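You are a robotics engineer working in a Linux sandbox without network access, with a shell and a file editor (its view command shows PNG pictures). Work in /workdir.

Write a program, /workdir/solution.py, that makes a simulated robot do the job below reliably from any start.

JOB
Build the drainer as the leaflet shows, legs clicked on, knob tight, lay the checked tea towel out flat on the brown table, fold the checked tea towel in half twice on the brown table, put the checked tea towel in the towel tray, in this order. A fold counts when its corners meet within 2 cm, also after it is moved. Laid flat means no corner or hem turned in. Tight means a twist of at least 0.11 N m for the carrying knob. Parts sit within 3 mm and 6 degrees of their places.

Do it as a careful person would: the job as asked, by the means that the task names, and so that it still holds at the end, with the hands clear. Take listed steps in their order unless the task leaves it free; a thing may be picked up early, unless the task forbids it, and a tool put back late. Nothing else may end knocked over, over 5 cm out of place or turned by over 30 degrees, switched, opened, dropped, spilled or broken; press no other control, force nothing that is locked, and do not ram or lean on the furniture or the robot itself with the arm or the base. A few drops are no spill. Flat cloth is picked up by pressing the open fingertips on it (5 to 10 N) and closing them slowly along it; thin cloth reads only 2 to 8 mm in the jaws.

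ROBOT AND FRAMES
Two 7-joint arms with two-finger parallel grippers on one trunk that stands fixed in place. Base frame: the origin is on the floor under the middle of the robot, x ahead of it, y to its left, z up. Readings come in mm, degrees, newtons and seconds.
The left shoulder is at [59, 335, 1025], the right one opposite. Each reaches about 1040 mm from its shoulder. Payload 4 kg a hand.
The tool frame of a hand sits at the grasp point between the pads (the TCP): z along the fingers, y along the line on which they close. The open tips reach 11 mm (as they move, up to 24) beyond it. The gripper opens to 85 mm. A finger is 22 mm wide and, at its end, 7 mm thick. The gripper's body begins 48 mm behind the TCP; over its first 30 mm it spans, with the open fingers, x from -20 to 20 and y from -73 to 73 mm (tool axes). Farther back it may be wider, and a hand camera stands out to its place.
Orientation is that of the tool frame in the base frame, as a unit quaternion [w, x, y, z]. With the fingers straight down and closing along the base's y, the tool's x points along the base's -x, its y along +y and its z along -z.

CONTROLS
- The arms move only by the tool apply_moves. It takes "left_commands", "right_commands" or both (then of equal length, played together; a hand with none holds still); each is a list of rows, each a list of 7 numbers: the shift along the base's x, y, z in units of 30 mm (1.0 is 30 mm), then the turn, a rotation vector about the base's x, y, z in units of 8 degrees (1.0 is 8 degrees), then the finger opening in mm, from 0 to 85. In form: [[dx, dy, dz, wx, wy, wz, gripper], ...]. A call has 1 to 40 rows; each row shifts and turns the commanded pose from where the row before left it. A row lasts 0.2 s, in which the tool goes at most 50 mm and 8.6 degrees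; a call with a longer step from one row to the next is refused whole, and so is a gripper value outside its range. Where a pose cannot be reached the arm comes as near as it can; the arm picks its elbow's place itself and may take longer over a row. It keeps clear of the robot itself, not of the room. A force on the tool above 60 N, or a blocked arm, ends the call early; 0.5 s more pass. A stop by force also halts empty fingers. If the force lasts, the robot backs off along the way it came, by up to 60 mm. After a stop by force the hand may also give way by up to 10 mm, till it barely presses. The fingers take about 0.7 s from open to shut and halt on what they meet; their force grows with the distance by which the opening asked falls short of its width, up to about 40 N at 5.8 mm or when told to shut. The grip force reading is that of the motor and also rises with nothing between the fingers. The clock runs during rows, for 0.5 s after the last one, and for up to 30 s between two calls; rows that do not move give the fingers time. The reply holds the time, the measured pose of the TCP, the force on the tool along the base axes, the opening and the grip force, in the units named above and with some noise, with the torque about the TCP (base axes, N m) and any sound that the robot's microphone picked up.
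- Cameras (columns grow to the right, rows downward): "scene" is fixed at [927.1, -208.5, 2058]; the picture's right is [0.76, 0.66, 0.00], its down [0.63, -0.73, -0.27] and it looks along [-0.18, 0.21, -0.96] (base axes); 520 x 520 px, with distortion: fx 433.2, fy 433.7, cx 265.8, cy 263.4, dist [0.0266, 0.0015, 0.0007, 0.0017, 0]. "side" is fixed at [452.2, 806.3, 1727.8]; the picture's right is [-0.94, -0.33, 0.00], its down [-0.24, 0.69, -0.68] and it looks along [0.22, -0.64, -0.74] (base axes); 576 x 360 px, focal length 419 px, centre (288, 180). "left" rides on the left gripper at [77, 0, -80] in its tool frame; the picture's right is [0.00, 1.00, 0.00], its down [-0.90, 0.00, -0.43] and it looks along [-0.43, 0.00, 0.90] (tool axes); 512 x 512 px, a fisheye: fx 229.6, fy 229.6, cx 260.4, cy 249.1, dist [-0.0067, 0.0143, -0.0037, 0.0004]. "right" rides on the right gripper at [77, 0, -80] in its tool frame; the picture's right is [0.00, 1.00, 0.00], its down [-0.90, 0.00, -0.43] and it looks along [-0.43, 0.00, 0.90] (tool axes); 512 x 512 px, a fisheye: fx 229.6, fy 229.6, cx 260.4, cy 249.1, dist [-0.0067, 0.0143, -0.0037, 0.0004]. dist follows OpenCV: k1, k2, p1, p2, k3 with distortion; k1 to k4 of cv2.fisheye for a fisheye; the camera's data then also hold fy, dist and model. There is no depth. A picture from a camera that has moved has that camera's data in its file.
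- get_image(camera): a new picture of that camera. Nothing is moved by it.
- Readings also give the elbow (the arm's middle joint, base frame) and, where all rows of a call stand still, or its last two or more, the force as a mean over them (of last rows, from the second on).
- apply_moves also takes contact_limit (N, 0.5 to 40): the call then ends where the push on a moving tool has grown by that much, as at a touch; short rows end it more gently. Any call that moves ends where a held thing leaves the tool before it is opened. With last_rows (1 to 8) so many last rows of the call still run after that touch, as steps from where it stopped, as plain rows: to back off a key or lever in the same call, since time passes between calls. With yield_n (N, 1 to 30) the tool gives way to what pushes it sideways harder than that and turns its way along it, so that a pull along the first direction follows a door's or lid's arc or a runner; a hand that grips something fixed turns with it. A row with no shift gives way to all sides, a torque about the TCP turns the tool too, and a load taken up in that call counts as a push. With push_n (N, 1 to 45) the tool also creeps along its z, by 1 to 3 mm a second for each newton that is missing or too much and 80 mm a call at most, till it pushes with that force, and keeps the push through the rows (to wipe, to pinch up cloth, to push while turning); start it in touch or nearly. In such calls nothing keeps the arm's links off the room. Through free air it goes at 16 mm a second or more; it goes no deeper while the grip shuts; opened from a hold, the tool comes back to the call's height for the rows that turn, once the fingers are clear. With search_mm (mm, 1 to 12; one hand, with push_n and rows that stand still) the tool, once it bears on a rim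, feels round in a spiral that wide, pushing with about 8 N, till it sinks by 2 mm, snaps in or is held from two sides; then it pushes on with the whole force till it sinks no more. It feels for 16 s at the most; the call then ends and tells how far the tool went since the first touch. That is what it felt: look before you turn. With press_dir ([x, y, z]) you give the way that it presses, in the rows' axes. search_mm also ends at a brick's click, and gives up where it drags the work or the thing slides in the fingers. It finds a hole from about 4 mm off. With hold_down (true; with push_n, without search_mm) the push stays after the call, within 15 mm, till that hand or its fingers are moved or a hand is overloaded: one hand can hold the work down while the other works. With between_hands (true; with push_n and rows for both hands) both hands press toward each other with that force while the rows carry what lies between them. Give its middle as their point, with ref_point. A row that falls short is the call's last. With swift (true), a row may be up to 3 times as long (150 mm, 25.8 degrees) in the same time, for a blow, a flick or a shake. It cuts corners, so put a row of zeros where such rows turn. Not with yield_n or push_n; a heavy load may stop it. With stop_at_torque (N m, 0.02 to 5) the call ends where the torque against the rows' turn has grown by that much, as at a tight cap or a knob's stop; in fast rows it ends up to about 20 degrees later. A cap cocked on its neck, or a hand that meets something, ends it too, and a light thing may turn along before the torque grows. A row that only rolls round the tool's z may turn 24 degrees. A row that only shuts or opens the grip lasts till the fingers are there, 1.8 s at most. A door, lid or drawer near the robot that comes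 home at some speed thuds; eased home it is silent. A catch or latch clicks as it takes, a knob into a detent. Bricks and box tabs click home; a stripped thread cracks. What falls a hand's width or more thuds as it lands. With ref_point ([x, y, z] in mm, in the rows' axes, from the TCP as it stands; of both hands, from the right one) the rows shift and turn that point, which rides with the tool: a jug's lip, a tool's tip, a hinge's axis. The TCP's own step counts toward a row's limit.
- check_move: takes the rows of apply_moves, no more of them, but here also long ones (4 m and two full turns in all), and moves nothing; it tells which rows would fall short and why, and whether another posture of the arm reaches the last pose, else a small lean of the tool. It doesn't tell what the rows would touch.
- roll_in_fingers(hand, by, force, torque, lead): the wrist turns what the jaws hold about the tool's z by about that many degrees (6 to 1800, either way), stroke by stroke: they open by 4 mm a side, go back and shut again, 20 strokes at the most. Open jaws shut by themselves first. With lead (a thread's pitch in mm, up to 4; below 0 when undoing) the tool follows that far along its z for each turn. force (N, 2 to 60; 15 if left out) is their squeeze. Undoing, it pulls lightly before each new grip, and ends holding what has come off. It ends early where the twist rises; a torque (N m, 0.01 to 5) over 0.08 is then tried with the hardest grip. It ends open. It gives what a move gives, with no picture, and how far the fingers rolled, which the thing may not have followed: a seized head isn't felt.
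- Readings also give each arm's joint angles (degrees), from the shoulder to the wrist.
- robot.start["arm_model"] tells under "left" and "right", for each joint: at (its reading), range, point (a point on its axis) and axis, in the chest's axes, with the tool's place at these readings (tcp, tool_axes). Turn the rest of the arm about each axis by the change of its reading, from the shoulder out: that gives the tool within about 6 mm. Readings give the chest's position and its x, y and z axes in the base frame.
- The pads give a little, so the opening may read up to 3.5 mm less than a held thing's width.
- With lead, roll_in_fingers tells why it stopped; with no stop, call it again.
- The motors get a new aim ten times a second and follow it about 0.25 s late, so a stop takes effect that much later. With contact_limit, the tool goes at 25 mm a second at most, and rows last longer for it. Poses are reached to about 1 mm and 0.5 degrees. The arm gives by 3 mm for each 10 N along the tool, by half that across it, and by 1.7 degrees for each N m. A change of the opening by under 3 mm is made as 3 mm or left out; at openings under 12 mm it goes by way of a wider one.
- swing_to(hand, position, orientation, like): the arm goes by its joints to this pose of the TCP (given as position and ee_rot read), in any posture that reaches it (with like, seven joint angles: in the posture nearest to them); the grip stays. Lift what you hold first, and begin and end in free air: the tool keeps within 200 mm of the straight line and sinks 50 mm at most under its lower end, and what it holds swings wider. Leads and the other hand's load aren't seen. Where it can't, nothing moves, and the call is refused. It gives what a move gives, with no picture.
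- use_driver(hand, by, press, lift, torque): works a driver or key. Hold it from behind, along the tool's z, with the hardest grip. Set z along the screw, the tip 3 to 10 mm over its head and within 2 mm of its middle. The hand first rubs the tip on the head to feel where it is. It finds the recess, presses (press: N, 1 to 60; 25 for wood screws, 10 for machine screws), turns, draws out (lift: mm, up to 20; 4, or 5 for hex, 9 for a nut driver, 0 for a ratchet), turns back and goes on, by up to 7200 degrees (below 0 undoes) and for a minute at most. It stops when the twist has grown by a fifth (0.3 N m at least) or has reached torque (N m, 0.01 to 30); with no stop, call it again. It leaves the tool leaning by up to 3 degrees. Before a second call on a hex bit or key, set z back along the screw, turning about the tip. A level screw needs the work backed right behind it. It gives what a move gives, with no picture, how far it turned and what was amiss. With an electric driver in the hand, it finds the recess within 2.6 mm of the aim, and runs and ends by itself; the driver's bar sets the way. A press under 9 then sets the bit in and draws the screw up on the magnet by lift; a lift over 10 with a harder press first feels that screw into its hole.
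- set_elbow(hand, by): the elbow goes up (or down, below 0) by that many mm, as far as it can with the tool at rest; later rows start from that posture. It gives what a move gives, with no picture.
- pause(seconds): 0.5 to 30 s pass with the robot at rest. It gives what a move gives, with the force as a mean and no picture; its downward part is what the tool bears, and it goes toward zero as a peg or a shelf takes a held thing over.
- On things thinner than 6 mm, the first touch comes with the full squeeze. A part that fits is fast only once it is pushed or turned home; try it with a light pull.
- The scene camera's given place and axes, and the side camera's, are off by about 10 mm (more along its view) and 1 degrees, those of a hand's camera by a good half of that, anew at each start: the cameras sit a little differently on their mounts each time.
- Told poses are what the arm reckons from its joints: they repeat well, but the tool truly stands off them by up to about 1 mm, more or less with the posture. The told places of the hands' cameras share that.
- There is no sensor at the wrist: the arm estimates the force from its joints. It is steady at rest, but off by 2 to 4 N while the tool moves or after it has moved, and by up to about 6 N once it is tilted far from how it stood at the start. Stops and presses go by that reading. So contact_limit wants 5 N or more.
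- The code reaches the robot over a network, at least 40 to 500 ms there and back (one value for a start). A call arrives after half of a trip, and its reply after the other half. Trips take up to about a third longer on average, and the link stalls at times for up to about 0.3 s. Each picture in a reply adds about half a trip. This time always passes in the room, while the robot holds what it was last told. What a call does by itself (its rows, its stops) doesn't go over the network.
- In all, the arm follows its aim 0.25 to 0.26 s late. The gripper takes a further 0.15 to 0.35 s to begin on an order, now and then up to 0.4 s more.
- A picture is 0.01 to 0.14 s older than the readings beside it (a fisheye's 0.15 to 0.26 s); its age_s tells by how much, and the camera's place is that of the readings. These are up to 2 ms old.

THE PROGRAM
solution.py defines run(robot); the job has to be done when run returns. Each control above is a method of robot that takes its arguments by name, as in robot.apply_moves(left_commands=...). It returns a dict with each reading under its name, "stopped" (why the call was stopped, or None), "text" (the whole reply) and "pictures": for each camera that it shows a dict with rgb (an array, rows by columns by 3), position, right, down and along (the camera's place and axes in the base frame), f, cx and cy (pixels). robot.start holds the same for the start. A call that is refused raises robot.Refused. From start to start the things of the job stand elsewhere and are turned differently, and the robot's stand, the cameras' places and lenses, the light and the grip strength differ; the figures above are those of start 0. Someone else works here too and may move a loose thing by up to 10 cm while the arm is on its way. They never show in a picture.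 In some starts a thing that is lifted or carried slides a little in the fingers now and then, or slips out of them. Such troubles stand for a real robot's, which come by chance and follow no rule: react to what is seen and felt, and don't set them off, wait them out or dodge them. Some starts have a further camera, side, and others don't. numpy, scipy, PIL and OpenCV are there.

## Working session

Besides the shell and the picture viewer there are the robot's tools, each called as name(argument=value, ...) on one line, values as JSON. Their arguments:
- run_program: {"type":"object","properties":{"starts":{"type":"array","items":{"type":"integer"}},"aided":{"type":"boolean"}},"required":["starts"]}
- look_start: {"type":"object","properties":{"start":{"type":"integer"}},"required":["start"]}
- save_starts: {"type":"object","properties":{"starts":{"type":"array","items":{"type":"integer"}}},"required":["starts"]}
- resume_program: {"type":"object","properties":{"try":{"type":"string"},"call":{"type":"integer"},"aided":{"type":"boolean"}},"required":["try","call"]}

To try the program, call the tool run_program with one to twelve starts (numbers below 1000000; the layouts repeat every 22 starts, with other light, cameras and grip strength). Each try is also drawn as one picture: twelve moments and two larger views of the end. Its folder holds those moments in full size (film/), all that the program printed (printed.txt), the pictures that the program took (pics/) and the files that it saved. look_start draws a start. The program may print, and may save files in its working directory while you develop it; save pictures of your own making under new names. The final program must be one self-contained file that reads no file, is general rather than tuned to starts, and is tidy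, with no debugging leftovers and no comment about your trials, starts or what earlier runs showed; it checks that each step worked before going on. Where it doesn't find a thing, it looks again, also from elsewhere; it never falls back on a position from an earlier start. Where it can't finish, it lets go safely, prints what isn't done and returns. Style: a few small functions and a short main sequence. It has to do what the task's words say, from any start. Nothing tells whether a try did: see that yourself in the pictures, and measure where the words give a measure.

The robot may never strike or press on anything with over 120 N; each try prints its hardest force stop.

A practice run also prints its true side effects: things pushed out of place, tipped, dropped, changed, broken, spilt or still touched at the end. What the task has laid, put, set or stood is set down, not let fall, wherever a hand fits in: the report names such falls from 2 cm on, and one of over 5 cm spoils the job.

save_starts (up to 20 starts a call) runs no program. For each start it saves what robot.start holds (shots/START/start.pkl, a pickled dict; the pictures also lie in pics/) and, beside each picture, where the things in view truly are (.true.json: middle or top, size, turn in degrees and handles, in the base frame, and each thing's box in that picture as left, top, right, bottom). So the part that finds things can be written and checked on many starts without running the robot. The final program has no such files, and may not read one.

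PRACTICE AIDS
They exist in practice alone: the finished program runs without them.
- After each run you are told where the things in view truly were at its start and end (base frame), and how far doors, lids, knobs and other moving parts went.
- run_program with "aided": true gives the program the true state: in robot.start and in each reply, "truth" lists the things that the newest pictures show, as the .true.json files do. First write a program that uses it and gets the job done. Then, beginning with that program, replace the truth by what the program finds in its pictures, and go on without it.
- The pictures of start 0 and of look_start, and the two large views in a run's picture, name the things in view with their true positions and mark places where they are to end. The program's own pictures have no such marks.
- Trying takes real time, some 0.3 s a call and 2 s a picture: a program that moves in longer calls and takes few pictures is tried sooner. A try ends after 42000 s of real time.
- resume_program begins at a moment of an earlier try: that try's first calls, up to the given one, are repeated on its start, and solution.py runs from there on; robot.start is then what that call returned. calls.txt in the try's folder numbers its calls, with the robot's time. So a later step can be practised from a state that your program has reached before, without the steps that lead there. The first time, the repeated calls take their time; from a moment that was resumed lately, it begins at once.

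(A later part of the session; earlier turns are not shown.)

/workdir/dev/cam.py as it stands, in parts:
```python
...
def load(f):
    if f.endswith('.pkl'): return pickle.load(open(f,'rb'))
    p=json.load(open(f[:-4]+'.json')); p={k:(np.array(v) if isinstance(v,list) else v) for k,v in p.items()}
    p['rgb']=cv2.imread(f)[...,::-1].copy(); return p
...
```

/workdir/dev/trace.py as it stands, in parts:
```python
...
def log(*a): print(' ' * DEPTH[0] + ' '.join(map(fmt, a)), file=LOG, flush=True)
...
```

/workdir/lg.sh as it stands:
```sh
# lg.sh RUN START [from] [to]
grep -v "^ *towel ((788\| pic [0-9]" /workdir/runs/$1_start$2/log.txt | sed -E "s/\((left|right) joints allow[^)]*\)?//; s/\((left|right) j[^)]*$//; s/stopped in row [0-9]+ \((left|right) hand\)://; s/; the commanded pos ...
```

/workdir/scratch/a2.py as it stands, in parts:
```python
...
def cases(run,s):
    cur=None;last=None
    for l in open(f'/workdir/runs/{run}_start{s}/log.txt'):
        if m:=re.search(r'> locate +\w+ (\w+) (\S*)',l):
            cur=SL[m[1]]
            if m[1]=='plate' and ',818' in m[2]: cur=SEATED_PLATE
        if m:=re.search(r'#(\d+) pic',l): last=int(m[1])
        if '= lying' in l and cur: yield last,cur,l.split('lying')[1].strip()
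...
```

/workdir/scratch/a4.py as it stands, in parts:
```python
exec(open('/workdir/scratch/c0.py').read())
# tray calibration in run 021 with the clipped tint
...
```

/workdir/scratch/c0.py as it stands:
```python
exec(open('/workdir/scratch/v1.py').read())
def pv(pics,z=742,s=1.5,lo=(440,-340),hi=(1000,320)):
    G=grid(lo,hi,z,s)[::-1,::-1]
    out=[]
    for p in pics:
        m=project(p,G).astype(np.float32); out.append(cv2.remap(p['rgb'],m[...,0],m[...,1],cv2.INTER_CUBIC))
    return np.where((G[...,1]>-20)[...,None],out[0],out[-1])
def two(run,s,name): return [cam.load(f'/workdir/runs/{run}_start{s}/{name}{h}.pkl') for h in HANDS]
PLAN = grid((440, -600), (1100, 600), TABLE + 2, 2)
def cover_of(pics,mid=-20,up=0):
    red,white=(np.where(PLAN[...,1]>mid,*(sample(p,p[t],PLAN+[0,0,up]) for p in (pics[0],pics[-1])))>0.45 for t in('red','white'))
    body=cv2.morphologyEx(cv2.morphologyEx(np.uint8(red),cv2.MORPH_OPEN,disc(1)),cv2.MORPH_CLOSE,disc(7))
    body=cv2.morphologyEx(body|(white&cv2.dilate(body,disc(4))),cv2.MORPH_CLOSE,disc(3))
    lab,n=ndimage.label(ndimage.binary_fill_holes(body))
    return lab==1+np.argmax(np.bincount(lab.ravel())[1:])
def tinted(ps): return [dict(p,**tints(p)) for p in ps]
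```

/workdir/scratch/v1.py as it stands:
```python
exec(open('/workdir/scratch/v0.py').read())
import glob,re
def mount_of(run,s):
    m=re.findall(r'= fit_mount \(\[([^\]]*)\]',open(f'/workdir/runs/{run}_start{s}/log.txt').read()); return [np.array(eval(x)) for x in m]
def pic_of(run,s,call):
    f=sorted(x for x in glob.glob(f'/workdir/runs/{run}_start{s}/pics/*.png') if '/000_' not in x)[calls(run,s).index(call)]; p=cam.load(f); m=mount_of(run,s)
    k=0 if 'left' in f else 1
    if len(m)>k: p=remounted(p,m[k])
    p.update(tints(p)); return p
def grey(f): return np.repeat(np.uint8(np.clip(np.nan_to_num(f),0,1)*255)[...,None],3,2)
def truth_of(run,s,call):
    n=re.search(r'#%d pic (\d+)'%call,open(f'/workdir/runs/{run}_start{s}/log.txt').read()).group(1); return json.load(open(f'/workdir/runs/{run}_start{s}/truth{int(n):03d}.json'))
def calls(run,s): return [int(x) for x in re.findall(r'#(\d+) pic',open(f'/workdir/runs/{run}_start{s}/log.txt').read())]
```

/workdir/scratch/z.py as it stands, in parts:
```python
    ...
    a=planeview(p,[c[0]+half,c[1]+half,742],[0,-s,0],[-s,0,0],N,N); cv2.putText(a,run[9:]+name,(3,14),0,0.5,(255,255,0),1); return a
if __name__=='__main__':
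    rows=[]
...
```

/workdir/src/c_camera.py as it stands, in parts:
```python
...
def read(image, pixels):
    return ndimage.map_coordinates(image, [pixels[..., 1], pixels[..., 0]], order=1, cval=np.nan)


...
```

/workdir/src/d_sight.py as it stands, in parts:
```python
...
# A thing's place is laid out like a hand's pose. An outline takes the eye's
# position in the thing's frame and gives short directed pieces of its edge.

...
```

```bash
cd /workdir && for s in 100 101 103 105 106 111; do echo "== $s"; sh lg.sh 020 $s | grep -E "put_on |= lower|push_n|UNFIN|left the tool|torque|set_aside|height_at|heard" | sed -E 's/^ +//; s/ F \[[^]]*\]//; s/> put_on +([a-z]+).*/>\1/; s/it sank and bears again, or is held from two sides/SANK/' | cut -c1-210 | tr '\n' ';' | sed 's/;>/\n>/g'; echo; done
```

```text
== 100
>leg;= lower 10.90;#34 60s l [688.5,421.6,816.1] w 16.10 {push_n:45,search_mm:4}  SANK
>leg;= lower 9.40;#54 94s l [691.8,284.9,815.5] w 16.10 {push_n:45,search_mm:4}  SANK
>leg
> set_aside  leg [687.4,4.6,776,162.2,7.6,-2.4] <96>;= lower -0.47;= lower 9.10;#90 164s l [548.7,410.3,816.6] w 15.60 {push_n:45,search_mm:4};#91 167s l [550.8,410.6,796.1] w 15.60 {push_n:45}
>leg;= lower 9.80;#114 208s l [556.5,276.3,814.9] w 16.10 {push_n:45,search_mm:4}  SANK;= lower 1.37
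>ring
> set_aside  ring [631,-130.1,742.5,150.9,7,-3.9] <104>;= lower 0.48;= lower 0.50
>knob;= lower -0.20;#197 342s l [620.8,347.9,910.8] w 27.50 {push_n:5};#198 406s l [619.5,348.1,908.3] w 41.10 {hand:left,by:1440,force:20,torque:0.18,lead:1.25}  (fingers rolled: 880,strokes: 6);#199 466s l [619.4,348.5,909.3] w 40.50 {hand:left,by:1440,force:20,torque:0.18,lead:1.25}  (fingers rolled: 720,strokes: 5);#200 530s l [619.8,349,909.2] w 41.10 {hand:left,by:1440,force:20,torque:0.18,lead:1.25} the twist at the wrist rose to the torque asked for (fingers rolled: 553,strokes: 6)
> height_at  [620.7,348] 898.00;= lower 0.40;< height_at 0.40
>cup;= lower 2.10
>cup
> set_aside  cup [722.1,101.9,818,170.6,7.9,-1.3] <64>;= lower -0.06;= lower 2.20
>cup;= lower 2.80
>cup
> set_aside  cup [721.8,-67.7,818,168.6,21.6,-4.3] <52>;= lower 0.55;= lower 2.20;
== 101
>leg;= lower 0.60;#37 53s l [694.6,440.4,804.5] w 16.00 {push_n:45}
>leg;= lower 1.70;#57 84s l [698.8,304.8,807.2] w 15.70 {push_n:45}
>leg;= lower 1.30;#77 114s l [557.5,436.9,809.4] w 15.70 {push_n:45}
>leg
> set_aside  leg [681,-0.9,776,221.4,11.2,9.9] <96>;= lower 1.53;= lower 2.20;#113 169s l [563.8,300,802.6] w 16.00 {push_n:45};= lower 1.60
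>ring
> set_aside  ring [625.6,-178.9,743.9,117.8,7,-13.3] <100>;= lower 0.89;= lower 0.60
>knob;= lower -0.10;#196 284s l [626.1,371,911.2] w 28.00 {push_n:5};#197 346s l [627.1,370.7,909.5] w 41.70 {hand:left,by:1440,force:20,torque:0.18,lead:1.25}  (fingers rolled: 870,strokes: 6);#198 406s l [627.1,371,909] w 41.70 {hand:left,by:1440,force:20,torque:0.18,lead:1.25}  (fingers rolled: 720,strokes: 5);#199 470s l [627,371.1,909.1] w 41.70 {hand:left,by:1440,force:20,torque:0.18,lead:1.25} the twist at the wrist rose to the torque asked for (fingers rolled: 553,strokes: 6)
> height_at  [625.8,371.2] 898.00;= lower -0.80;< height_at -0.80
>cup;= lower 1.60
>cup;= lower 2.40
>cup
> set_aside  cup [706.6,59.7,818,166.9,7.8,-1.8] <60>;= lower 0.63;= lower 2.10
>cup
> set_aside  cup [640.4,-76.1,818,164.7,7.7,-2.1] <52>;#290 604s l [567.9,113.8,952.3] w 36.40   the held thing left the tool;= lower -9.39;UNFINISHED no cup is to be found standing on the table;
== 103
>leg;= lower 1.00;#37 58s l [684.1,474.9,807.3] w 15.50 {push_n:45}
>leg;= lower 1.60;#57 92s l [700.7,339.4,806.5] w 15.80 {push_n:45}
>leg;= lower 9.10;#77 126s l [546.7,459.8,815] w 15.50 {push_n:45,search_mm:4}  SANK
>leg;= lower 2.00;#97 160s l [565,323.8,807.1] w 15.50 {push_n:45};= lower 0.64
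>ring;= lower 0.70
>knob
> set_aside  knob [635.6,-71.2,787,174.8,8,-0.7] <76>;= lower -0.17;= lower 0.40;#186 292s l [622.8,400.6,911.7] w 27.70 {push_n:5};#187 354s l [621.7,401.2,909.8] w 40.90 {hand:left,by:1440,force:20,torque:0.18,lead:1.25}  (fingers rolled: 880,strokes: 6);#188 415s l [621.6,401.5,909.8] w 41.20 {hand:left,by:1440,force:20,torque:0.18,lead:1.25}  (fingers rolled: 720,strokes: 5);#189 478s l [621.9,401,908.5] w 41.20 {hand:left,by:1440,force:20,torque:0.18,lead:1.25} the twist at the wrist rose to the torque asked for (fingers rolled: 553,strokes: 6)
> height_at  [622.2,400.5] 898.00;= lower 0.20;< height_at 0.20
>cup
> set_aside  cup [754.5,221.5,818,170.7,7.9,-1.3] <68>;= lower 0.14;= lower 2.10
>cup;= lower 1.90
>cup
> set_aside  cup [677.2,32.8,818,173.9,8,-0.8] <56>;= lower -0.16;= lower 1.90
>cup
> set_aside  cup [723,-139.3,818,174.3,29.8,-3] <60>;= lower -0.10;= lower 1.80;
== 105
>leg;= lower 8.90;#34 48s l [694.5,404,814.7] w 16.10 {push_n:45,search_mm:4}  SANK
>leg;= lower 1.10;#54 78s l [676.4,266.7,799.1] w 15.60 {push_n:45}
>leg;= lower 9.90;#74 108s l [560.6,425,815.5] w 16.10 {push_n:45,search_mm:4}  SANK
>leg;= lower 10.40;#94 136s l [538.6,291.2,815.8] w 15.60 {push_n:45,search_mm:4}  SANK;= lower 1.29
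>ring;= lower 1.00
>knob;= lower -0.30;#164 225s l [617.6,347.2,910.7] w 27.60 {push_n:5};#165 288s l [613.9,348.4,907.7] w 41.10 {hand:left,by:1440,force:20,torque:0.18,lead:1.25}  (fingers rolled: 870,strokes: 6);#166 348s l [615.2,347.8,906.1] w 41.10 {hand:left,by:1440,force:20,torque:0.18,lead:1.25}  (fingers rolled: 720,strokes: 5);#167 411s l [615.4,347.8,907.8] w 40.30 {hand:left,by:1440,force:20,torque:0.18,lead:1.25} the twist at the wrist rose to the torque asked for (fingers rolled: 553,strokes: 6)
> height_at  [617.4,347.2] 898.00;= lower 0.00;< height_at 0.00
>cup;= lower 2.00
>cup;= lower 8.30;#212 486s l [642,306.9,856.4] w 49.90 {push_n:8,search_mm:4};= lower 8.40;#219 514s l [640.9,310,856.8] w 49.90 {push_n:8,search_mm:4};= lower 10.40;#229 544s l [639.9,306.7,858.2] w 49.90 {push_n:8,search_mm:4}
> set_aside  cup [0,0,818,180] <60>;= lower 8.00;= lower 1.70
>cup
> set_aside  cup [683.7,31.3,818,174,8,-0.8] <56>;= lower 0.04;= lower 1.80
>cup
> set_aside  cup [718.5,-75.7,818,168,21.5,-4.6] <52>;= lower 0.75;= lower 2.00;
== 106
>leg;= lower 9.80;#37 58s l [687.2,424.1,791] w 15.60 {push_n:45,search_mm:4}  SANK
>leg;= lower 1.00;#57 86s l [678.4,285.6,791.1] w 15.60 {push_n:45}
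>leg;= lower 9.10;#77 117s l [552.9,437.6,791.4] w 16.00 {push_n:45,search_mm:4}  SANK
>leg
> set_aside  leg [685.3,57.2,776,226,5.6,5.8] <96>;= lower 0.14;= lower 1.10;#113 169s l [542.2,300.1,791.5] w 15.60 {push_n:45};= lower 0.75
>ring
> set_aside  ring [623.7,-80.9,742.5,163.6,7.7,-2.3] <88>;= lower -0.61;= lower 0.40
>knob;= lower 0.90;#205 285s l [614.5,363.2,911.7] w 27.90 {push_n:5};#206 347s l [613.2,364.2,908.9] w 41.20 {hand:left,by:1440,force:20,torque:0.18,lead:1.25}  (fingers rolled: 870,strokes: 6);#207 407s l [613.9,363.7,909.7] w 41.60 {hand:left,by:1440,force:20,torque:0.18,lead:1.25}  (fingers rolled: 720,strokes: 5);#208 470s l [613.4,363.2,909.4] w 41.60 {hand:left,by:1440,force:20,torque:0.18,lead:1.25} the twist at the wrist rose to the torque asked for (fingers rolled: 553,strokes: 6)
> height_at  [614.6,363.5] 898.00;= lower 0.50;< height_at 0.50
>cup
> set_aside  cup [712.4,116.2,818,171.5,7.9,-1.2] <72>;= lower -0.26;= lower 2.10
>cup;= lower 2.60
>cup;= lower 1.70
>cup
> set_aside  cup [719.1,-53.9,818,169.4,21.6,-4] <52>;= lower 0.67;= lower 1.20;
== 111
>leg;= lower 10.60;#37 58s l [690.5,461.3,816.1] w 16.00 {push_n:45,search_mm:4}  SANK
>leg;= lower 1.10;#57 88s l [692.3,323,803.9] w 16.00 {push_n:45}
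>leg;= lower 8.60;#77 119s l [555.4,462.6,815.4] w 16.00 {push_n:45,search_mm:4}  SANK
>leg
> set_aside  leg [661.6,-16.8,776,109.8,2.7,-7.5] <96>;= lower -3.57;= lower 1.60;#113 176s l [555.8,325.2,798.3] w 16.00 {push_n:45};= lower 1.08
>ring
> set_aside  ring [586.4,-105.2,743.9,170.1,14.8,-2.6] <124>;= lower 0.77;= lower -0.20
>knob;= lower -0.40;#199 302s l [623,394.2,910.5] w 27.70 {push_n:5};#200 365s l [620.7,393.7,908.1] w 41.00 {hand:left,by:1440,force:20,torque:0.18,lead:1.25}  (fingers rolled: 870,strokes: 6);#201 437s l [621.4,394.3,912.5] w 41.30 {hand:left,by:1440,force:20,torque:0.18,lead:1.25}  (fingers rolled: 900,strokes: 6);#202 487s l [621.6,393.7,911.3] w 41.30 {hand:left,by:1440,force:20,torque:0.18,lead:1.25} the twist at the wrist rose to the torque asked for (fingers rolled: 374,strokes: 5)
> height_at  [622.9,394.3] 898.00;= lower -0.50;< height_at -0.50
>cup
> set_aside  cup [754.1,181.3,818,167.5,7.8,-1.7] <68>;= lower 3.72;= lower 2.80
>cup;= lower 2.50
>cup;= lower 1.70
>cup
> set_aside  cup [660,-98.4,818,174.1,14.9,-1.5] <56>;= lower 0.11;= lower 1.90;
```

```bash
cd /workdir && sh cl.sh 021 136 | cut -c1-260; sh cl.sh 021 151 | cut -c1-260; cat > scratch/sv.py <<'E'
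exec(open('/workdir/scratch/c0.py').read())
import sys
def surveys(run,s):
    fs=sorted(x for x in glob.glob(f'/workdir/runs/{run}_start{s}/pics/*.png') if '/000_' not in x)
    L=open(f'/workdir/runs/{run}_start{s}/log.txt').read()
    cams=dict((int(a),b) for a,b in re.findall(r'pic (\d+) (left|right|scene)',L))
    out={}
    for n,p in re.findall(r'SURVEY (\d+) pic (\d+)',L):
        p=int(p); idx=[p-1,p] if cams[p]=='right' and cams.get(p-1)=='left' and cams.get(p-2)!='zz' else [p]
        ps=[cam.load(fs[i-1]) for i in idx]
        if len(ps)==2 and np.linalg.norm(ps[0]['position']-ps[1]['position'])>330: ps=ps[1:]
        out[int(n)]=ps
    return out
def sheet(items,cols=4,s=1.6,lo=(450,-330),hi=(960,310),name='m'):
    ims=[]
    for tag,ps in items:
        im=pv(ps,s=s,lo=lo,hi=hi).copy(); cv2.putText(im,tag,(4,14),0,.5,(255,255,0),1); ims.append(im)
    while len(ims)%cols: ims.append(ims[0]*0)
    cv2.imwrite(f'/workdir/v/{name}.png',np.vstack([np.hstack(ims[i:i+cols]) for i in range(0,len(ims),cols)])[...,::-1])
if __name__=='__main__':
    items=[]
    for a in sys.argv[2:]:
        s,*ns=a.split(':'); S=surveys(sys.argv[1],s)
        items+=[(f'{s}:{n}',S[n]) for n in (map(int,ns[0].split(',')) if ns else S)]
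    sheet(items)
E
cd scratch && python3 sv.py 021 136 151
```

```text
S1 (271,110,279,87) a0.174 b0.36 T top797 o0.17 g(157,51,199,181,337,149) |heap l(789,102) r(779,-26) r(787,-28) str338 
S2 (436,329,397,285) a0.696 b0.39 T top779 o0.69 g(442,498,224,340,497,389) |corners1 l(777,190) r(765,-176) str355 
S3 (412,370,448,365) a0.852 b0.32 T top760 o0.84 g(456,553,320,373,543,397) |corners-1 l(518,153) r(532,-226) l(524,148) str372 
S4 (420,361,422,363) a0.840 b0.38 T top763 o0.84 g(466,536,294,364,529,380) |corners1 l(823,172) r(836,-178) str338 
S5 (394,366,444,374) a0.846 b0.34 T top760 o0.83 g(454,563,295,369,517,403) |corners-1 l(520,148) r(526,-235) l(526,139) str371 
S6 (414,367,420,372) a0.837 b0.40 T top761 o0.83 g(437,555,289,370,493,385) |corners1 l(827,170) r(839,-175) str337 
S7 (406,370,452,371) a0.846 b0.33 T top757 o0.84 g(428,562,291,373,504,411) |corners-1 l(524,148) r(520,-235) l(530,137) str357 
S8 (418,366,398,376) a0.834 b0.32 T top763 o0.82 g(384,553,322,361,448,357) |corners1 l(837,160) r(839,-186) str338 
S9 (410,366,456,361) a0.851 b0.33 T top763 o0.84 g(443,560,289,371,518,415) |corners-1 l(525,149) r(520,-236) !!if s.t > STATE.get('cap', 1e9): raise TimeoutError('cap') !!TimeoutError: cap

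S1 (271,113,282,85) a0.174 b0.36 T top797 o0.17 g(157,51,199,181,337,149) |heap l(788,104) r(776,-23) str407 
S2 (474,306,444,338) a0.782 b0.38 T top778 o0.78 g(452,540,357,287,549,429) |corners1 l(776,225) r(796,-188) str308 
S3 (364,373,450,354) a0.759 b0.30 T top765 o0.76 g(367,498,365,366,563,406) |corners-1 l(525,186) r(530,-195) r(534,-190) str371 
S4 (476,344,426,346) a0.833 b0.36 T top771 o0.82 g(478,526,349,338,586,402) |corners1 l(817,180) r(792,-245) str423 
S5 (480,354,503,329) a0.888 b0.34 T top760 o0.87 g(476,623,339,367,584,504) |corners-1 l(540,198) r(569,-237) l(546,191) r(573,-229) str418 
S6 (500,364,440,352) a0.899 b0.35 T top769 o0.9 g(487,592,346,334,567,453) |corners1 l(813,225) r(808,-215) l(808,215) str421 
S7 (494,358,508,352) a0.940 b0.31 T top758 o0.91 g(482,618,365,357,609,511) |corners-1 l(559,227) r(543,-213) l(563,221) r(549,-209) str421 
S8 (500,364,470,364) a0.927 b0.35 T top770 o0.93 g(503,606,363,370,613,473) |corners1 l(823,229) r(809,-205) str368 
S9 (446,364,478,352) a0.885 b0.38 T top767 o0.87 g(448,568,362,369,603,468) |corners-1 !!if s.t > STATE.get('cap', 1e9): raise TimeoutError('cap') !!TimeoutError: cap
```

View /workdir/v/m.png

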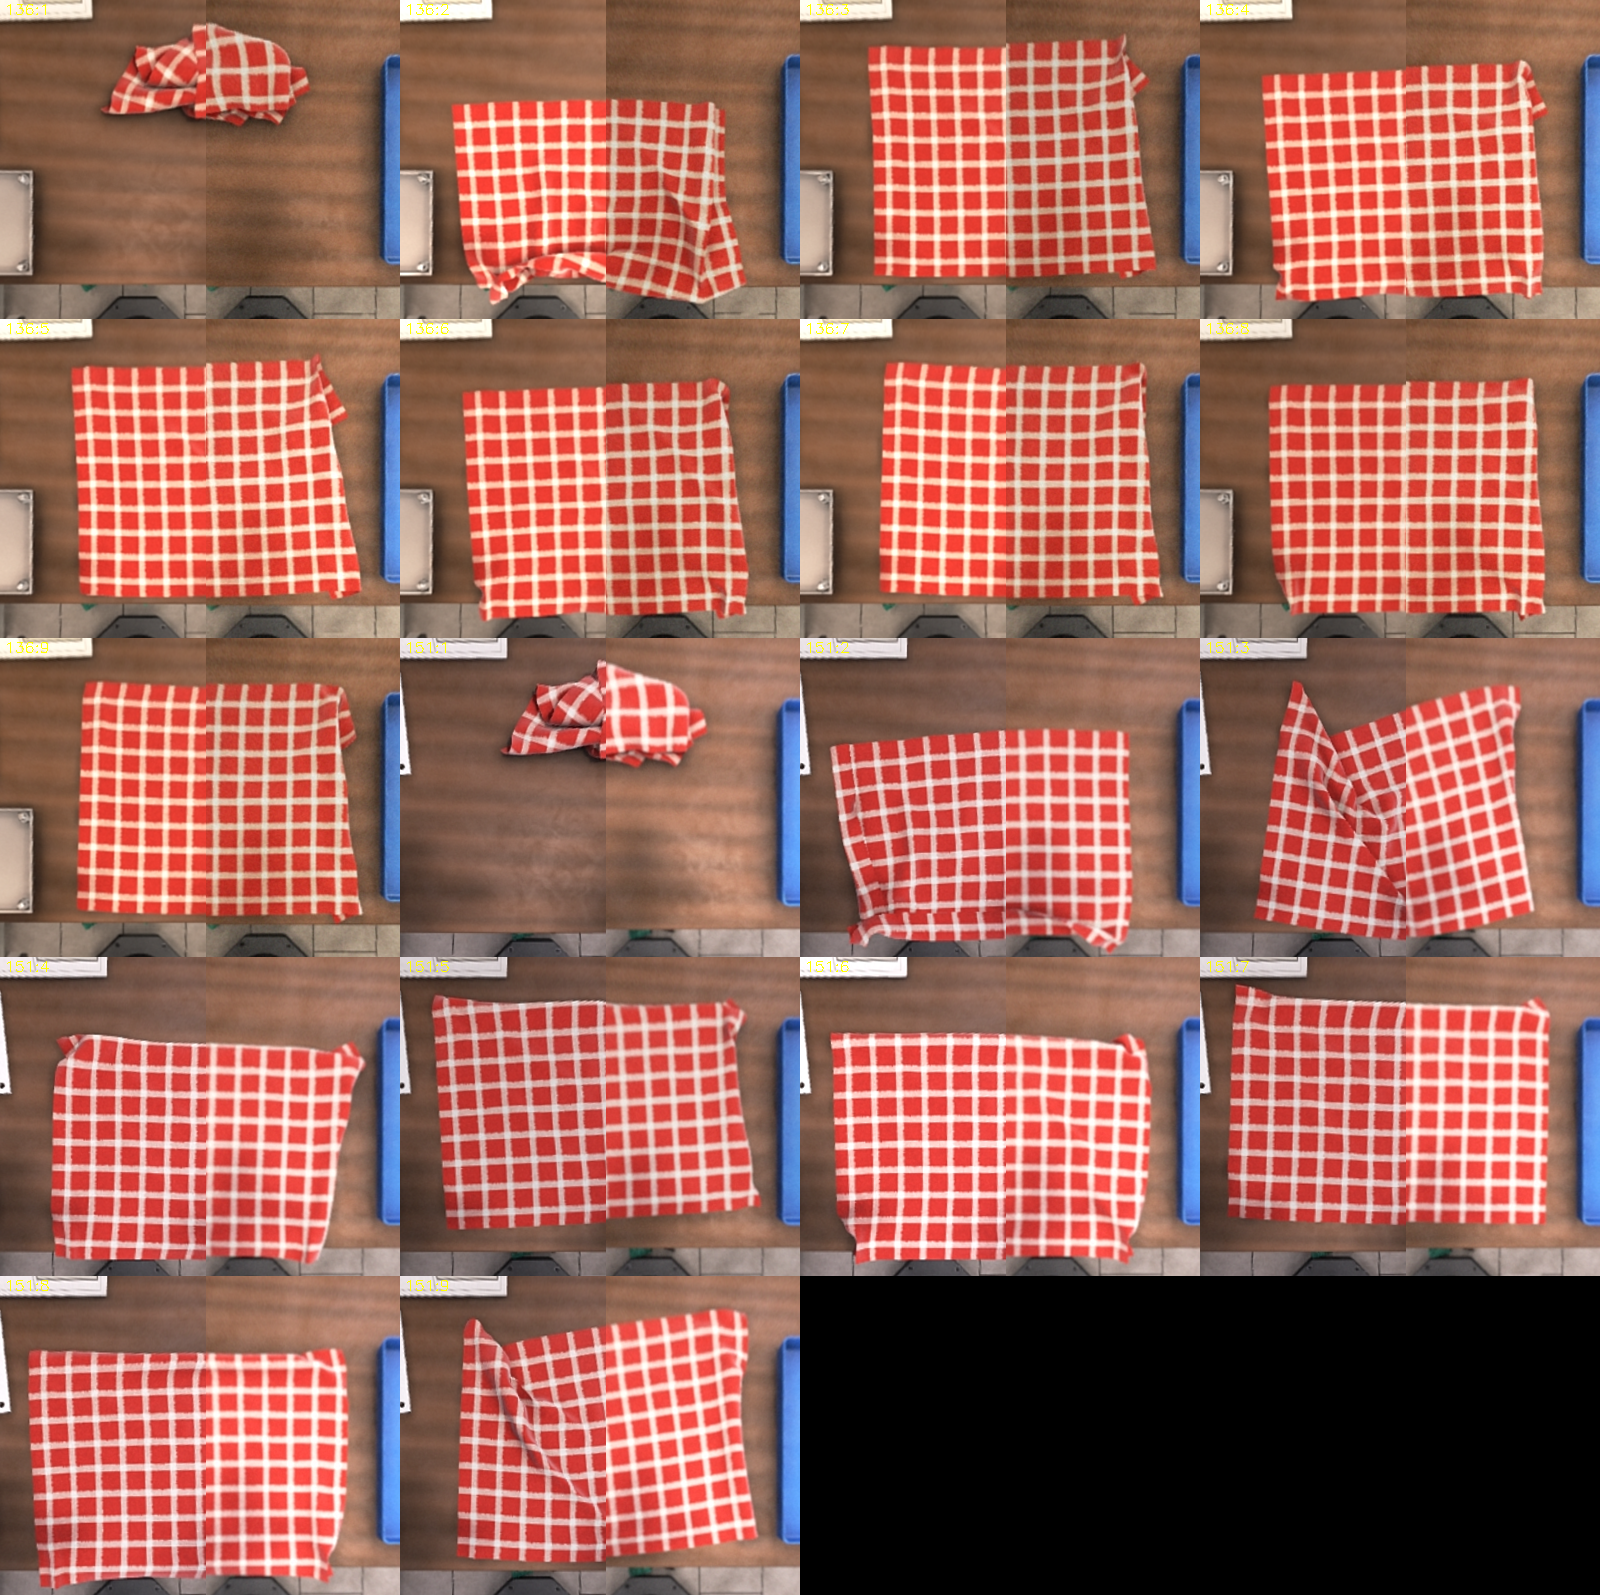

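```bash
cd /workdir && python3 - <<'E'
import re
for s in (133,135,136,137,138,145,146,147,148,151):
    L=[l.strip() for l in open(f'runs/021_start{s}/log.txt')]
    out=[];k=0
    for i,l in enumerate(L):
        if l.startswith('> take_heap'): out.append('\n H')
        elif l.startswith('> take_corners'): out.append('\n C'+l[-2:].strip())
        elif l.startswith('> fold_len'): out.append('\n F1')
        elif l.startswith('> lift_strip'): out.append('\n F2')
        m=re.match(r'(#\d+) \d+s ([lr]) .* w (\S+) F.*push_n:(8|12)',l)
        if m:
            n=int(m[1][1:]); nx=[re.search(r' w (\S+)',x)[1] for x in L[i:i+6] if x.startswith('#%d '%(n+1)) and ' %s ['%m[2] in x]
            out.append(f'{m[2]}{m[3]}>{nx[0] if nx else ""}')
        m=re.match(r'(#\d+) \d+s ([lr]) .* w (\S+) F (\S+) .contact_limit:5. *(\S*)',l)
        if m: out.append(f'[{m[2]} Fy{eval(m[4])[1]} {m[3]}]')
        if l.startswith('= stretch'): out.append('=%d'%float(l.split()[-1]))
    print(s,' '.join(out[:75]))
E
```

```text
133 
 H l4.8/5>2.3/37 r1.7/37>1.7/36 [l Fy-1.9 2.3/37] [r Fy3.6 1.7/36] =400 
 C1 l5.2/8>4.8/7 r2.3/37>2.3/37 
 C1 l2.1/37>2.1/37 r2.3/37>2.3/37 [l Fy-2.4 2.1/37] [r Fy3.2 2.3/37] =405 
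 F1 l4.0/4>2.3/36 r3.6/6>2.3/37 
 F2 r4.0/37>4.0/37 r6.3/5>3.1/37
135 
 H l5.4/5>2.0/37 r7.5/9>2.0/37 [l Fy0.8 1.7/37] [r Fy2.2 2.4/37] =418 
 C1 l7.1/6>7.1/6 r6.5/5>6.5/5 l2.4/36>2.4/36 r2.4/37>2.4/37 [l Fy0.3 2.4/36] [r Fy2.0 2.4/37] =421 
 F1 l2.4/37>2.4/37 r2.4/37>2.4/37 
 F2 r7.1/11>5.4/4 r3.7/35>3.7/34 
 F2 r8.2/5>4.1/33 r3.7/36>3.1/36
136 
 H l4.8/5>2.4/43 r1.2/42>0.8/43 r1.6/43>1.6/43 [l Fy-2.4 2.4/43] [r Fy-1.5 1.6/42] =338 
 C1 l6.0/6>1.9/43 r6.0/8>2.4/42 [l Fy-5.1 1.9/43] [r Fy1.1 2.4/42] =355 
 C-1 l6.8/8>6.0/5 r7.9/22>3.6/43 l6.0/5>2.4/43 [l Fy-5.1 2.4/43] [r Fy2.1 3.6/42] =372 
 C1 l3.6/5>3.6/5 r4.3/5>4.3/6 [l Fy-5.0 1.9/43] [r Fy0.3 1.9/43] =338 
 C-1 l0.0/35>0.0/35 r2.4/43>2.4/42 l2.4/43>2.4/43 [l Fy-5.1 2.4/43] [r Fy1.2 2.4/43] =371 
 C1 l2.4/43>2.4/43 r1.6/43>1.6/43 [l Fy-2.8 2.4/43] [r Fy-0.2 1.6/43] =337 
 C-1 l0.0/34>0.0/34 r6.5/6>4.0/43 l6.0/9>1.9/43 [l Fy-4.3 1.9/43] [r Fy2.1 4.0/42] =357 
 C1 l2.4/43>2.4/42 r1.6/42>1.6/43 [l Fy-4.0 2.4/43] [r Fy1.9 1.6/43] =338 
 C-1 l2.4/43> r0.0/31>
137 
 H l1.6/44>1.6/44 r6.4/10>2.0/44 [l Fy-1.6 1.6/44] [r Fy-0.8 2.0/44] =416 
 C1 l2.0/44>2.0/44 r2.4/44>2.4/44 [l Fy-2.0 2.0/44] [r Fy-1.0 2.4/44] =404 
 C-1 l1.6/44>1.6/44 r6.0/6>0.0/30 r2.4/44>2.0/44 [l Fy-2.1 1.6/44] [r Fy-0.8 2.0/44] =442 
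 C1 l2.0/44>2.0/43 r5.6/6>5.6/6 r7.6/12>0.4/38 r6.0/7>2.4/43 [l Fy-2.1 2.0/44] [r Fy-1.2 2.4/44] =421 
 C-1 l2.0/43>2.0/43 r0.0/33>0.0/33 r2.4/43>2.0/42 [l Fy-2.8 2.0/43] [r Fy-0.6 2.0/42] =421 
 C1 l4.8/5>4.8/5 r2.4/40>2.4/41 [l Fy-2.0 2.0/45] [r Fy-2.9 2.4/41] =420 
 F1 l2.4/44>2.4/44 r2.4/44>2.4/44 
 F2 r6.8/8>6.4/7 r8.8/6>3.6/31
138 
 H l6.5/7>3.2/49 r6.8/8>1.6/46 [l Fy-1.1 3.2/49] [r Fy1.2 1.6/47] =384 
 C1 l1.9/47>1.9/46 r2.4/43>2.4/43 [l Fy-0.3 1.9/46] [r Fy-0.4 2.4/42] =418 
 F1 l2.4/49>2.4/49 r1.9/49>1.9/48 
 F2 r5.7/7>3.2/48 r9.2/49>8.9/47 
 F2 r7.3/38>3.5/20 r8.9/48>5.7/33 
 H l0.0/39>0.0/39
145 
 H l2.5/39>2.0/39 r5.6/6>2.0/39 [l Fy-3.8 2.5/39] [r Fy0.8 2.0/38] =405 
 C1 l4.5/6>4.5/6 r2.5/39>2.5/39 [l Fy-2.8 2.5/39] [r Fy1.1 2.0/39] =422 
 F1 l2.5/39>2.5/39 r2.5/39>2.5/39 
 F2 r6.4/14>5.9/13 r6.4/31>5.9/30 
 F2 r5.9/6>5.9/6 r10.1/38>9.5/37 
 F2 r6.7/5>2.8/38 r8.4/9>8.1/8 
 H l0.0/31>0.0/30
146 
 H l4.8/6>2.1/35 r2.1/34>2.1/35 [l Fy-2.9 1.5/35] [r Fy1.1 2.1/34] =423 
 C1 l5.1/5>5.1/6 r2.5/34>2.5/35 [l Fy-3.2 2.5/35] [r Fy2.8 2.5/35] =420 
 F1 l2.9/12>2.9/12 r3.2/4>2.5/35 
 F2 r7.6/5>4.0/35 r4.0/35>4.0/35
147 
 H l3.2/42>3.2/42 r0.7/32>0.7/32 r8.3/6>4.0/36 [l Fy-2.8 3.2/42] [r Fy2.6 4.0/36] =375 
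 C1 l2.5/38>2.5/38 r2.9/12>2.9/13 [l Fy-3.1 2.5/38] [r Fy1.7 2.9/12] =420 
 F1 l2.5/21>2.5/21 r2.5/42>2.5/42 
 F2 r7.6/5>4.0/40 r3.6/42>3.6/42
148 
 H l5.6/5>3.2/43 r2.0/43>2.0/43 [l Fy-3.6 3.2/43] [r Fy0.8 2.0/43] =395 
 C1 l5.9/5>6.5/6 r2.3/43>2.3/43 l6.8/10>5.9/5 l5.9/8>2.9/43 [l Fy-2.2 2.9/42] [r Fy2.5 2.3/43] =420 
 F1 l2.3/43>2.3/43 r2.3/43>2.3/42 
 F2 r5.2/4>3.6/42 r7.2/5>4.0/43 
 F2 r7.2/7>6.8/6 r6.5/6>4.0/42 
 H l0.0/35>0.0/34
151 
 H l4.0/36>3.5/36 r5.2/4>2.0/37 [l Fy-3.1 3.5/37] [r Fy2.3 2.0/37] =407 
 C1 l1.5/34>1.5/33 r2.5/37>2.5/36 [l Fy1.4 1.5/33] [r Fy-0.4 2.5/36] =308 
 C-1 l6.8/5>2.0/33 r0.8/35>0.5/35 r6.5/6>2.5/36 [l Fy0.2 2.0/33] [r Fy0.7 2.5/37] =371 
 C1 l5.5/4>2.0/37 r1.5/36>1.5/36 [l Fy-1.6 2.0/36] [r Fy1.5 1.5/36] =423 
 C-1 l5.5/5>5.5/4 r6.5/6>6.0/4 l8.0/12>2.5/36 r2.5/36>2.5/37 [l Fy-0.3 2.5/37] [r Fy1.4 2.5/37] =418 
 C1 l0.0/30>0.0/30 r1.5/36>1.5/38 l2.0/37>2.0/37 [l Fy-0.6 2.0/36] [r Fy2.6 1.5/37] =421 
 C-1 l6.0/5>6.5/6 r5.5/6>5.5/6 l5.2/4>5.2/4 r2.5/37>2.5/37 [l Fy-2.4 2.0/36] [r Fy2.0 2.5/37] =421 
 C1 l2.0/37>2.0/37 r5.5/5>2.0/36 [l Fy3.1 2.0/37] [r Fy-0.5 2.0/37] =368 
 C-1
```

```bash
cd /workdir && for s in 133 135 137 138 145 146 147 148; do echo -n "== $s"; sh cl.sh 021 $s | cut -c1-200 | tail -n +3; done; cd scratch && python3 sv.py 021 133:4,5,7,8 138:3,4,5,6 135:3,4,8,9 146:3,4,6,7 147:3,4,6,7
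```

```text
== 133S2 (506,315,444,318) a0.842 b0.34 T top768 o0.85 g(514,576,313,325,574,445) |corners1 l(783,244) r(790,-198) draw_-FAIL 
S3 (411,364,421,42) a0.462 b0.42 T top816 o0.47 g(437,302,137,372,454,366) |corners1 l(878,176) r(741,-160) str405 
S4 (500,368,510,354) a0.995 b0.29 T top756 o0.99 g(505,631,352,373,618,513) |fold l(700,226) r(708,-250) 
S5 (504,184,502,182) a0.508 b0.38 T top754 o0.51 g(511,521,21,9,505,515) |lift r(687,-2) r(617,-3) 
S6 (324,168,348,266) a0.353 b0.36 T top890 o0.31 g(327,327,14,13,316,316) hang(25,44,21,33,48,56) 
S7 (250,186,256,166) a0.261 b0.37 T top771 o0.27 g(12,20,14,22,29,24) 
S8 (264,174,256,166) a0.261 b0.39 T top771 o0.27 g(12,20,14,22,29,24) |press 
S9 (262,178,256,164) a0.260 b0.37 T top766 o0.26 g(12,20,13,22,28,24) |grip hang(14,21,14,21,29,24) 
S10 (259,184,241,96) a0.208 b0.40 T top775 o0.22 g(12,15,11,24,32,25) |press 
S11 (261,182,253,76) a0.207 b0.44 T top771 o0.22 g(12,15,10,24,32,25)
== 135S2 (510,330,484,324) a0.885 b0.32 T top761 o0.88 g(513,598,331,321,592,485) |corners1 l(798,218) r(801,-221) l(795,214) r(796,-214) str421 
S3 (516,366,514,364) a1.023 b0.33 T top748 o0.99 g(514,633,370,373,634,513) |fold l(705,232) r(704,-254) 
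S4 (512,186,514,184) a0.512 b0.30 T top753 o0.51 g(516,516,8,5,514,514) |lift r(688,-7) r(617,-6) 
S5 (374,184,329,287) a0.380 b0.35 T top892 o0.29 g(299,300,8,5,297,298) !!FORCED UNDO |smooth |press 
S6 (518,184,504,184) a0.506 b0.30 T top750 o0.51 g(505,508,9,5,502,505) |lift r(706,-18) r(636,-17) 
S7 (342,180,311,275) a0.354 b0.36 T top885 o0.33 g(330,330,10,15,316,316) hang(21,24,3,14,20,22) 
S8 (254,182,256,184) a0.254 b0.32 T top760 o0.26 g(8,7,7,14,11,8) 
S9 (254,182,258,184) a0.255 b0.32 T top760 o0.26 g(8,7,7,14,11,8) |press 
S10 (238,188,256,192) a0.250 b0.31 T top759 o0.26 g(9,10,10,15,12,13) |press 
S11 (238,182,254,190) a0.247 b0.31 T top759 o0.25 g(8,10,8,15,12,12) |press 
S12 (236,186,252,190) a0.245 b0.32 T top759 o0.25 g(8,10,8,15,13,13) |grip hang(8,8,7,14,11,6) 
S13 (243,113,256,183) a0.216 b0.35 T top774 o0.22 g(6,7,8,17,15,12) |press 
S14 (250,184,246,110) a0.216 b0.36 T top771 o0.22 g(5,7,8,17,15,12)
== 137S2 (484,312,498,316) a0.843 b0.31 T top756 o0.86 g(486,575,327,324,601,494) |corners1 l(786,216) r(800,-196) str404 
S3 (440,371,512,368) a0.977 b0.32 T top760 o0.96 g(421,548,370,359,632,516) |corners-1 l(528,231) r(522,-211) r(527,-207) str442 
S4 (508,366,484,341) a0.965 b0.32 T top748 o0.98 g(515,627,368,371,629,501) |corners1 l(839,208) r(820,-225) r(816,-223) r(813,-214) str421 
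S5 (475,364,510,378) a0.997 b0.32 T top756 o0.99 g(496,637,374,368,617,515) |corners-1 l(519,206) r(540,-228) r(545,-220) str421 
S6 (504,366,480,365) a0.952 b0.32 T top757 o0.96 g(510,624,369,370,616,485) |corners1 l(837,202) r(811,-231) str420 
S7 (504,366,508,366) a1.001 b0.31 T top748 o0.99 g(511,632,372,370,631,511) |fold l(710,234) r(703,-244) 
S8 (504,180,512,180) a0.501 b0.31 T top752 o0.5 g(516,517,8,2,515,516) |lift r(686,0) r(616,0) 
S9 (360,177,298,292) a0.357 b0.34 T top885 o0.32 g(331,331,8,10,322,322) hang(15,22,15,14,23,26) 
S10 (248,180,252,178) a0.247 b0.35 T top761 o0.25 g(3,6,5,13,13,11) 
S11 (250,180,252,176) a0.247 b0.33 T top761 o0.25 g(3,6,5,13,13,11) |press 
S12 (248,180,254,174) a0.242 b0.33 T top753 o0.26 g(3,10,8,13,14,13) |grip !!if s.t > STATE.get('cap', 1e9): raise TimeoutError('cap') !!TimeoutError: cap
== 138S2 (502,314,436,312) a0.802 b0.34 T top781 o0.8 g(511,588,323,314,553,440) |corners1 l(779,246) r(790,-183) str418 
S3 (502,364,506,354) a0.990 b0.34 T top770 o0.98 g(507,628,360,372,623,509) |fold l(703,233) r(703,-242) 
S4 (502,178,506,180) a0.505 b0.37 T top760 o0.51 g(513,526,25,13,502,515) |lift r(688,-1) r(616,-1) 
S5 (412,165,412,215) a0.350 b0.33 T top880 o0.39 g(441,395,48,75,371,324) lift_-FAIL |smooth |press 
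S6 (490,10,467,104) a0.188 b0.36 T top805 o0.22 g(447,437,20,230,235,221) |lift r(616,-56) r(604,-57) 
S7 (393,10,398,144) a0.172 b0.32 T top892 o0.18 g(353,347,13,202,241,234) hang(123,115,10,229,300,297) 
S8 (330,110,294,120) a0.231 b0.35 T top801 o0.25 g(104,116,63,224,303,271) 
S9 (324,110,302,121) a0.228 b0.37 T top801 o0.25 g(104,116,63,224,303,271) |heap !!#194 376(left hand out of reach, approached as far as the arm can: r !!#195 377(left hand out of reach, approached as
== 145S2 (508,308,482,332) a0.874 b0.35 T top766 o0.88 g(512,577,311,334,607,485) |corners1 l(792,225) r(800,-209) str422 
S3 (510,368,512,362) a1.008 b0.30 T top747 o0.98 g(513,630,368,372,634,513) |fold l(708,232) r(704,-251) 
S4 (506,186,506,182) a0.502 b0.30 T top753 o0.5 g(516,514,5,4,515,513) |lift r(687,-8) r(615,-8) 
S5 (345,174,300,268) a0.332 b0.35 T top883 o0.32 g(336,334,6,10,327,325) !!FORCED UNDO |smooth |press 
S6 (514,174,514,180) a0.502 b0.34 T top756 o0.51 g(512,519,8,9,504,511) |lift r(696,-22) r(625,-23) 
S7 (375,153,406,174) a0.334 b0.37 T top885 o0.38 g(436,399,39,77,367,329) lift_-FAIL |smooth |press 
S8 (498,104,502,80) a0.301 b0.39 T top777 o0.31 g(512,504,10,3,509,501) |lift r(610,-22) r(573,-19) 
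S9 (362,100,359,80) a0.216 b0.31 T top893 o0.19 g(318,308,21,3,317,307) hang(25,73,94,32,49,80) 
S10 (211,88,244,160) a0.188 b0.38 T top789 o0.19 g(23,78,101,21,38,64) 
S11 (254,72,255,108) a0.182 b0.41 T top789 o0.19 g(23,78,101,21,38,64) |heap !!#218 498(left hand out of reach, approached as far as the arm can: r !!#219 499(left hand out of reach, approached as far
== 146S2 (510,308,502,304) a0.876 b0.35 T top756 o0.88 g(514,562,277,325,600,486) |corners1 l(791,218) r(800,-216) str420 
S3 (506,366,512,362) a1.012 b0.32 T top748 o0.99 g(513,631,368,372,634,514) |fold l(709,229) r(699,-254) 
S4 (510,184,510,182) a0.508 b0.32 T top751 o0.51 g(516,516,2,5,514,514) |lift r(684,-11) r(614,-12) 
S5 (364,182,352,283) a0.389 b0.35 T top895 o0.29 g(303,303,2,5,301,301) hang(19,27,13,11,30,35) 
S6 (254,182,256,178) a0.253 b0.31 T top757 o0.25 g(4,8,3,5,6,9) 
S7 (256,184,254,182) a0.255 b0.31 T top757 o0.25 g(4,8,3,5,6,9) |press 
S8 (256,184,248,178) a0.246 b0.30 T top757 o0.26 g(5,9,4,5,7,10) |grip hang(7,10,4,4,10,13) 
S9 (254,114,250,184) a0.217 b0.32 T top774 o0.22 g(3,8,4,4,5,6) |press 
S10 (248,184,254,114) a0.215 b0.32 T top770 o0.22 g(4,7,3,4,4,5)
== 147S2 (506,311,416,289) a0.766 b0.37 T top773 o0.77 g(514,565,302,309,549,425) |corners1 l(777,219) r(758,-211) str420 
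S3 (506,364,510,364) a1.010 b0.32 T top749 o1.0 g(511,630,370,369,631,511) |fold l(697,236) r(703,-246) 
S4 (510,184,510,182) a0.505 b0.32 T top752 o0.5 g(513,513,4,8,513,513) |lift r(686,0) r(615,0) 
S5 (330,184,337,268) a0.345 b0.34 T top896 o0.29 g(301,301,4,8,301,301) hang(22,32,11,12,13,21) 
S6 (256,184,248,182) a0.252 b0.33 T top758 o0.26 g(17,17,2,8,17,18) 
S7 (254,184,250,184) a0.254 b0.34 T top758 o0.26 g(17,17,2,8,17,18) |press 
S8 (250,186,248,180) a0.247 b0.32 T top757 o0.26 g(16,17,1,8,17,19) |grip hang(17,20,3,6,16,19) 
S9 (256,100,250,184) a0.218 b0.35 T top781 o0.22 g(15,16,2,8,13,15) |press 
S10 (250,186,256,100) a0.219 b0.36 T top780 o0.23 g(16,17,2,7,14,16)
== 148S2 (508,315,440,308) a0.809 b0.33 T top765 o0.83 g(515,593,319,294,520,430) |corners1 l(783,242) r(788,-192) l(779,235) l(775,228) str420 
S3 (490,355,506,362) a0.990 b0.32 T top757 o0.98 g(495,614,367,361,629,512) |fold l(720,240) r(699,-232) 
S4 (504,182,508,180) a0.502 b0.32 T top753 o0.5 g(514,514,2,3,514,514) |lift r(686,5) r(614,5) 
S5 (372,183,333,281) a0.373 b0.38 T top899 o0.29 g(308,307,2,3,308,307) !!FORCED UNDO |smooth |press 
S6 (510,182,512,178) a0.499 b0.31 T top752 o0.51 g(510,516,7,9,502,508) |lift r(706,2) r(637,3) 
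S7 (378,184,288,275) a0.360 b0.36 T top902 o0.3 g(319,324,7,9,310,315) hang(8,14,9,15,20,22) 
S8 (230,159,258,174) a0.239 b0.39 T top784 o0.24 g(1,22,21,7,8,25) 
S9 (225,160,255,172) a0.236 b0.37 T top784 o0.24 g(1,22,21,7,8,25) |heap !!#204 391(left hand out of reach, approached as far as the arm can: r !!#205 392(left hand out of reach, approached as far as 
```

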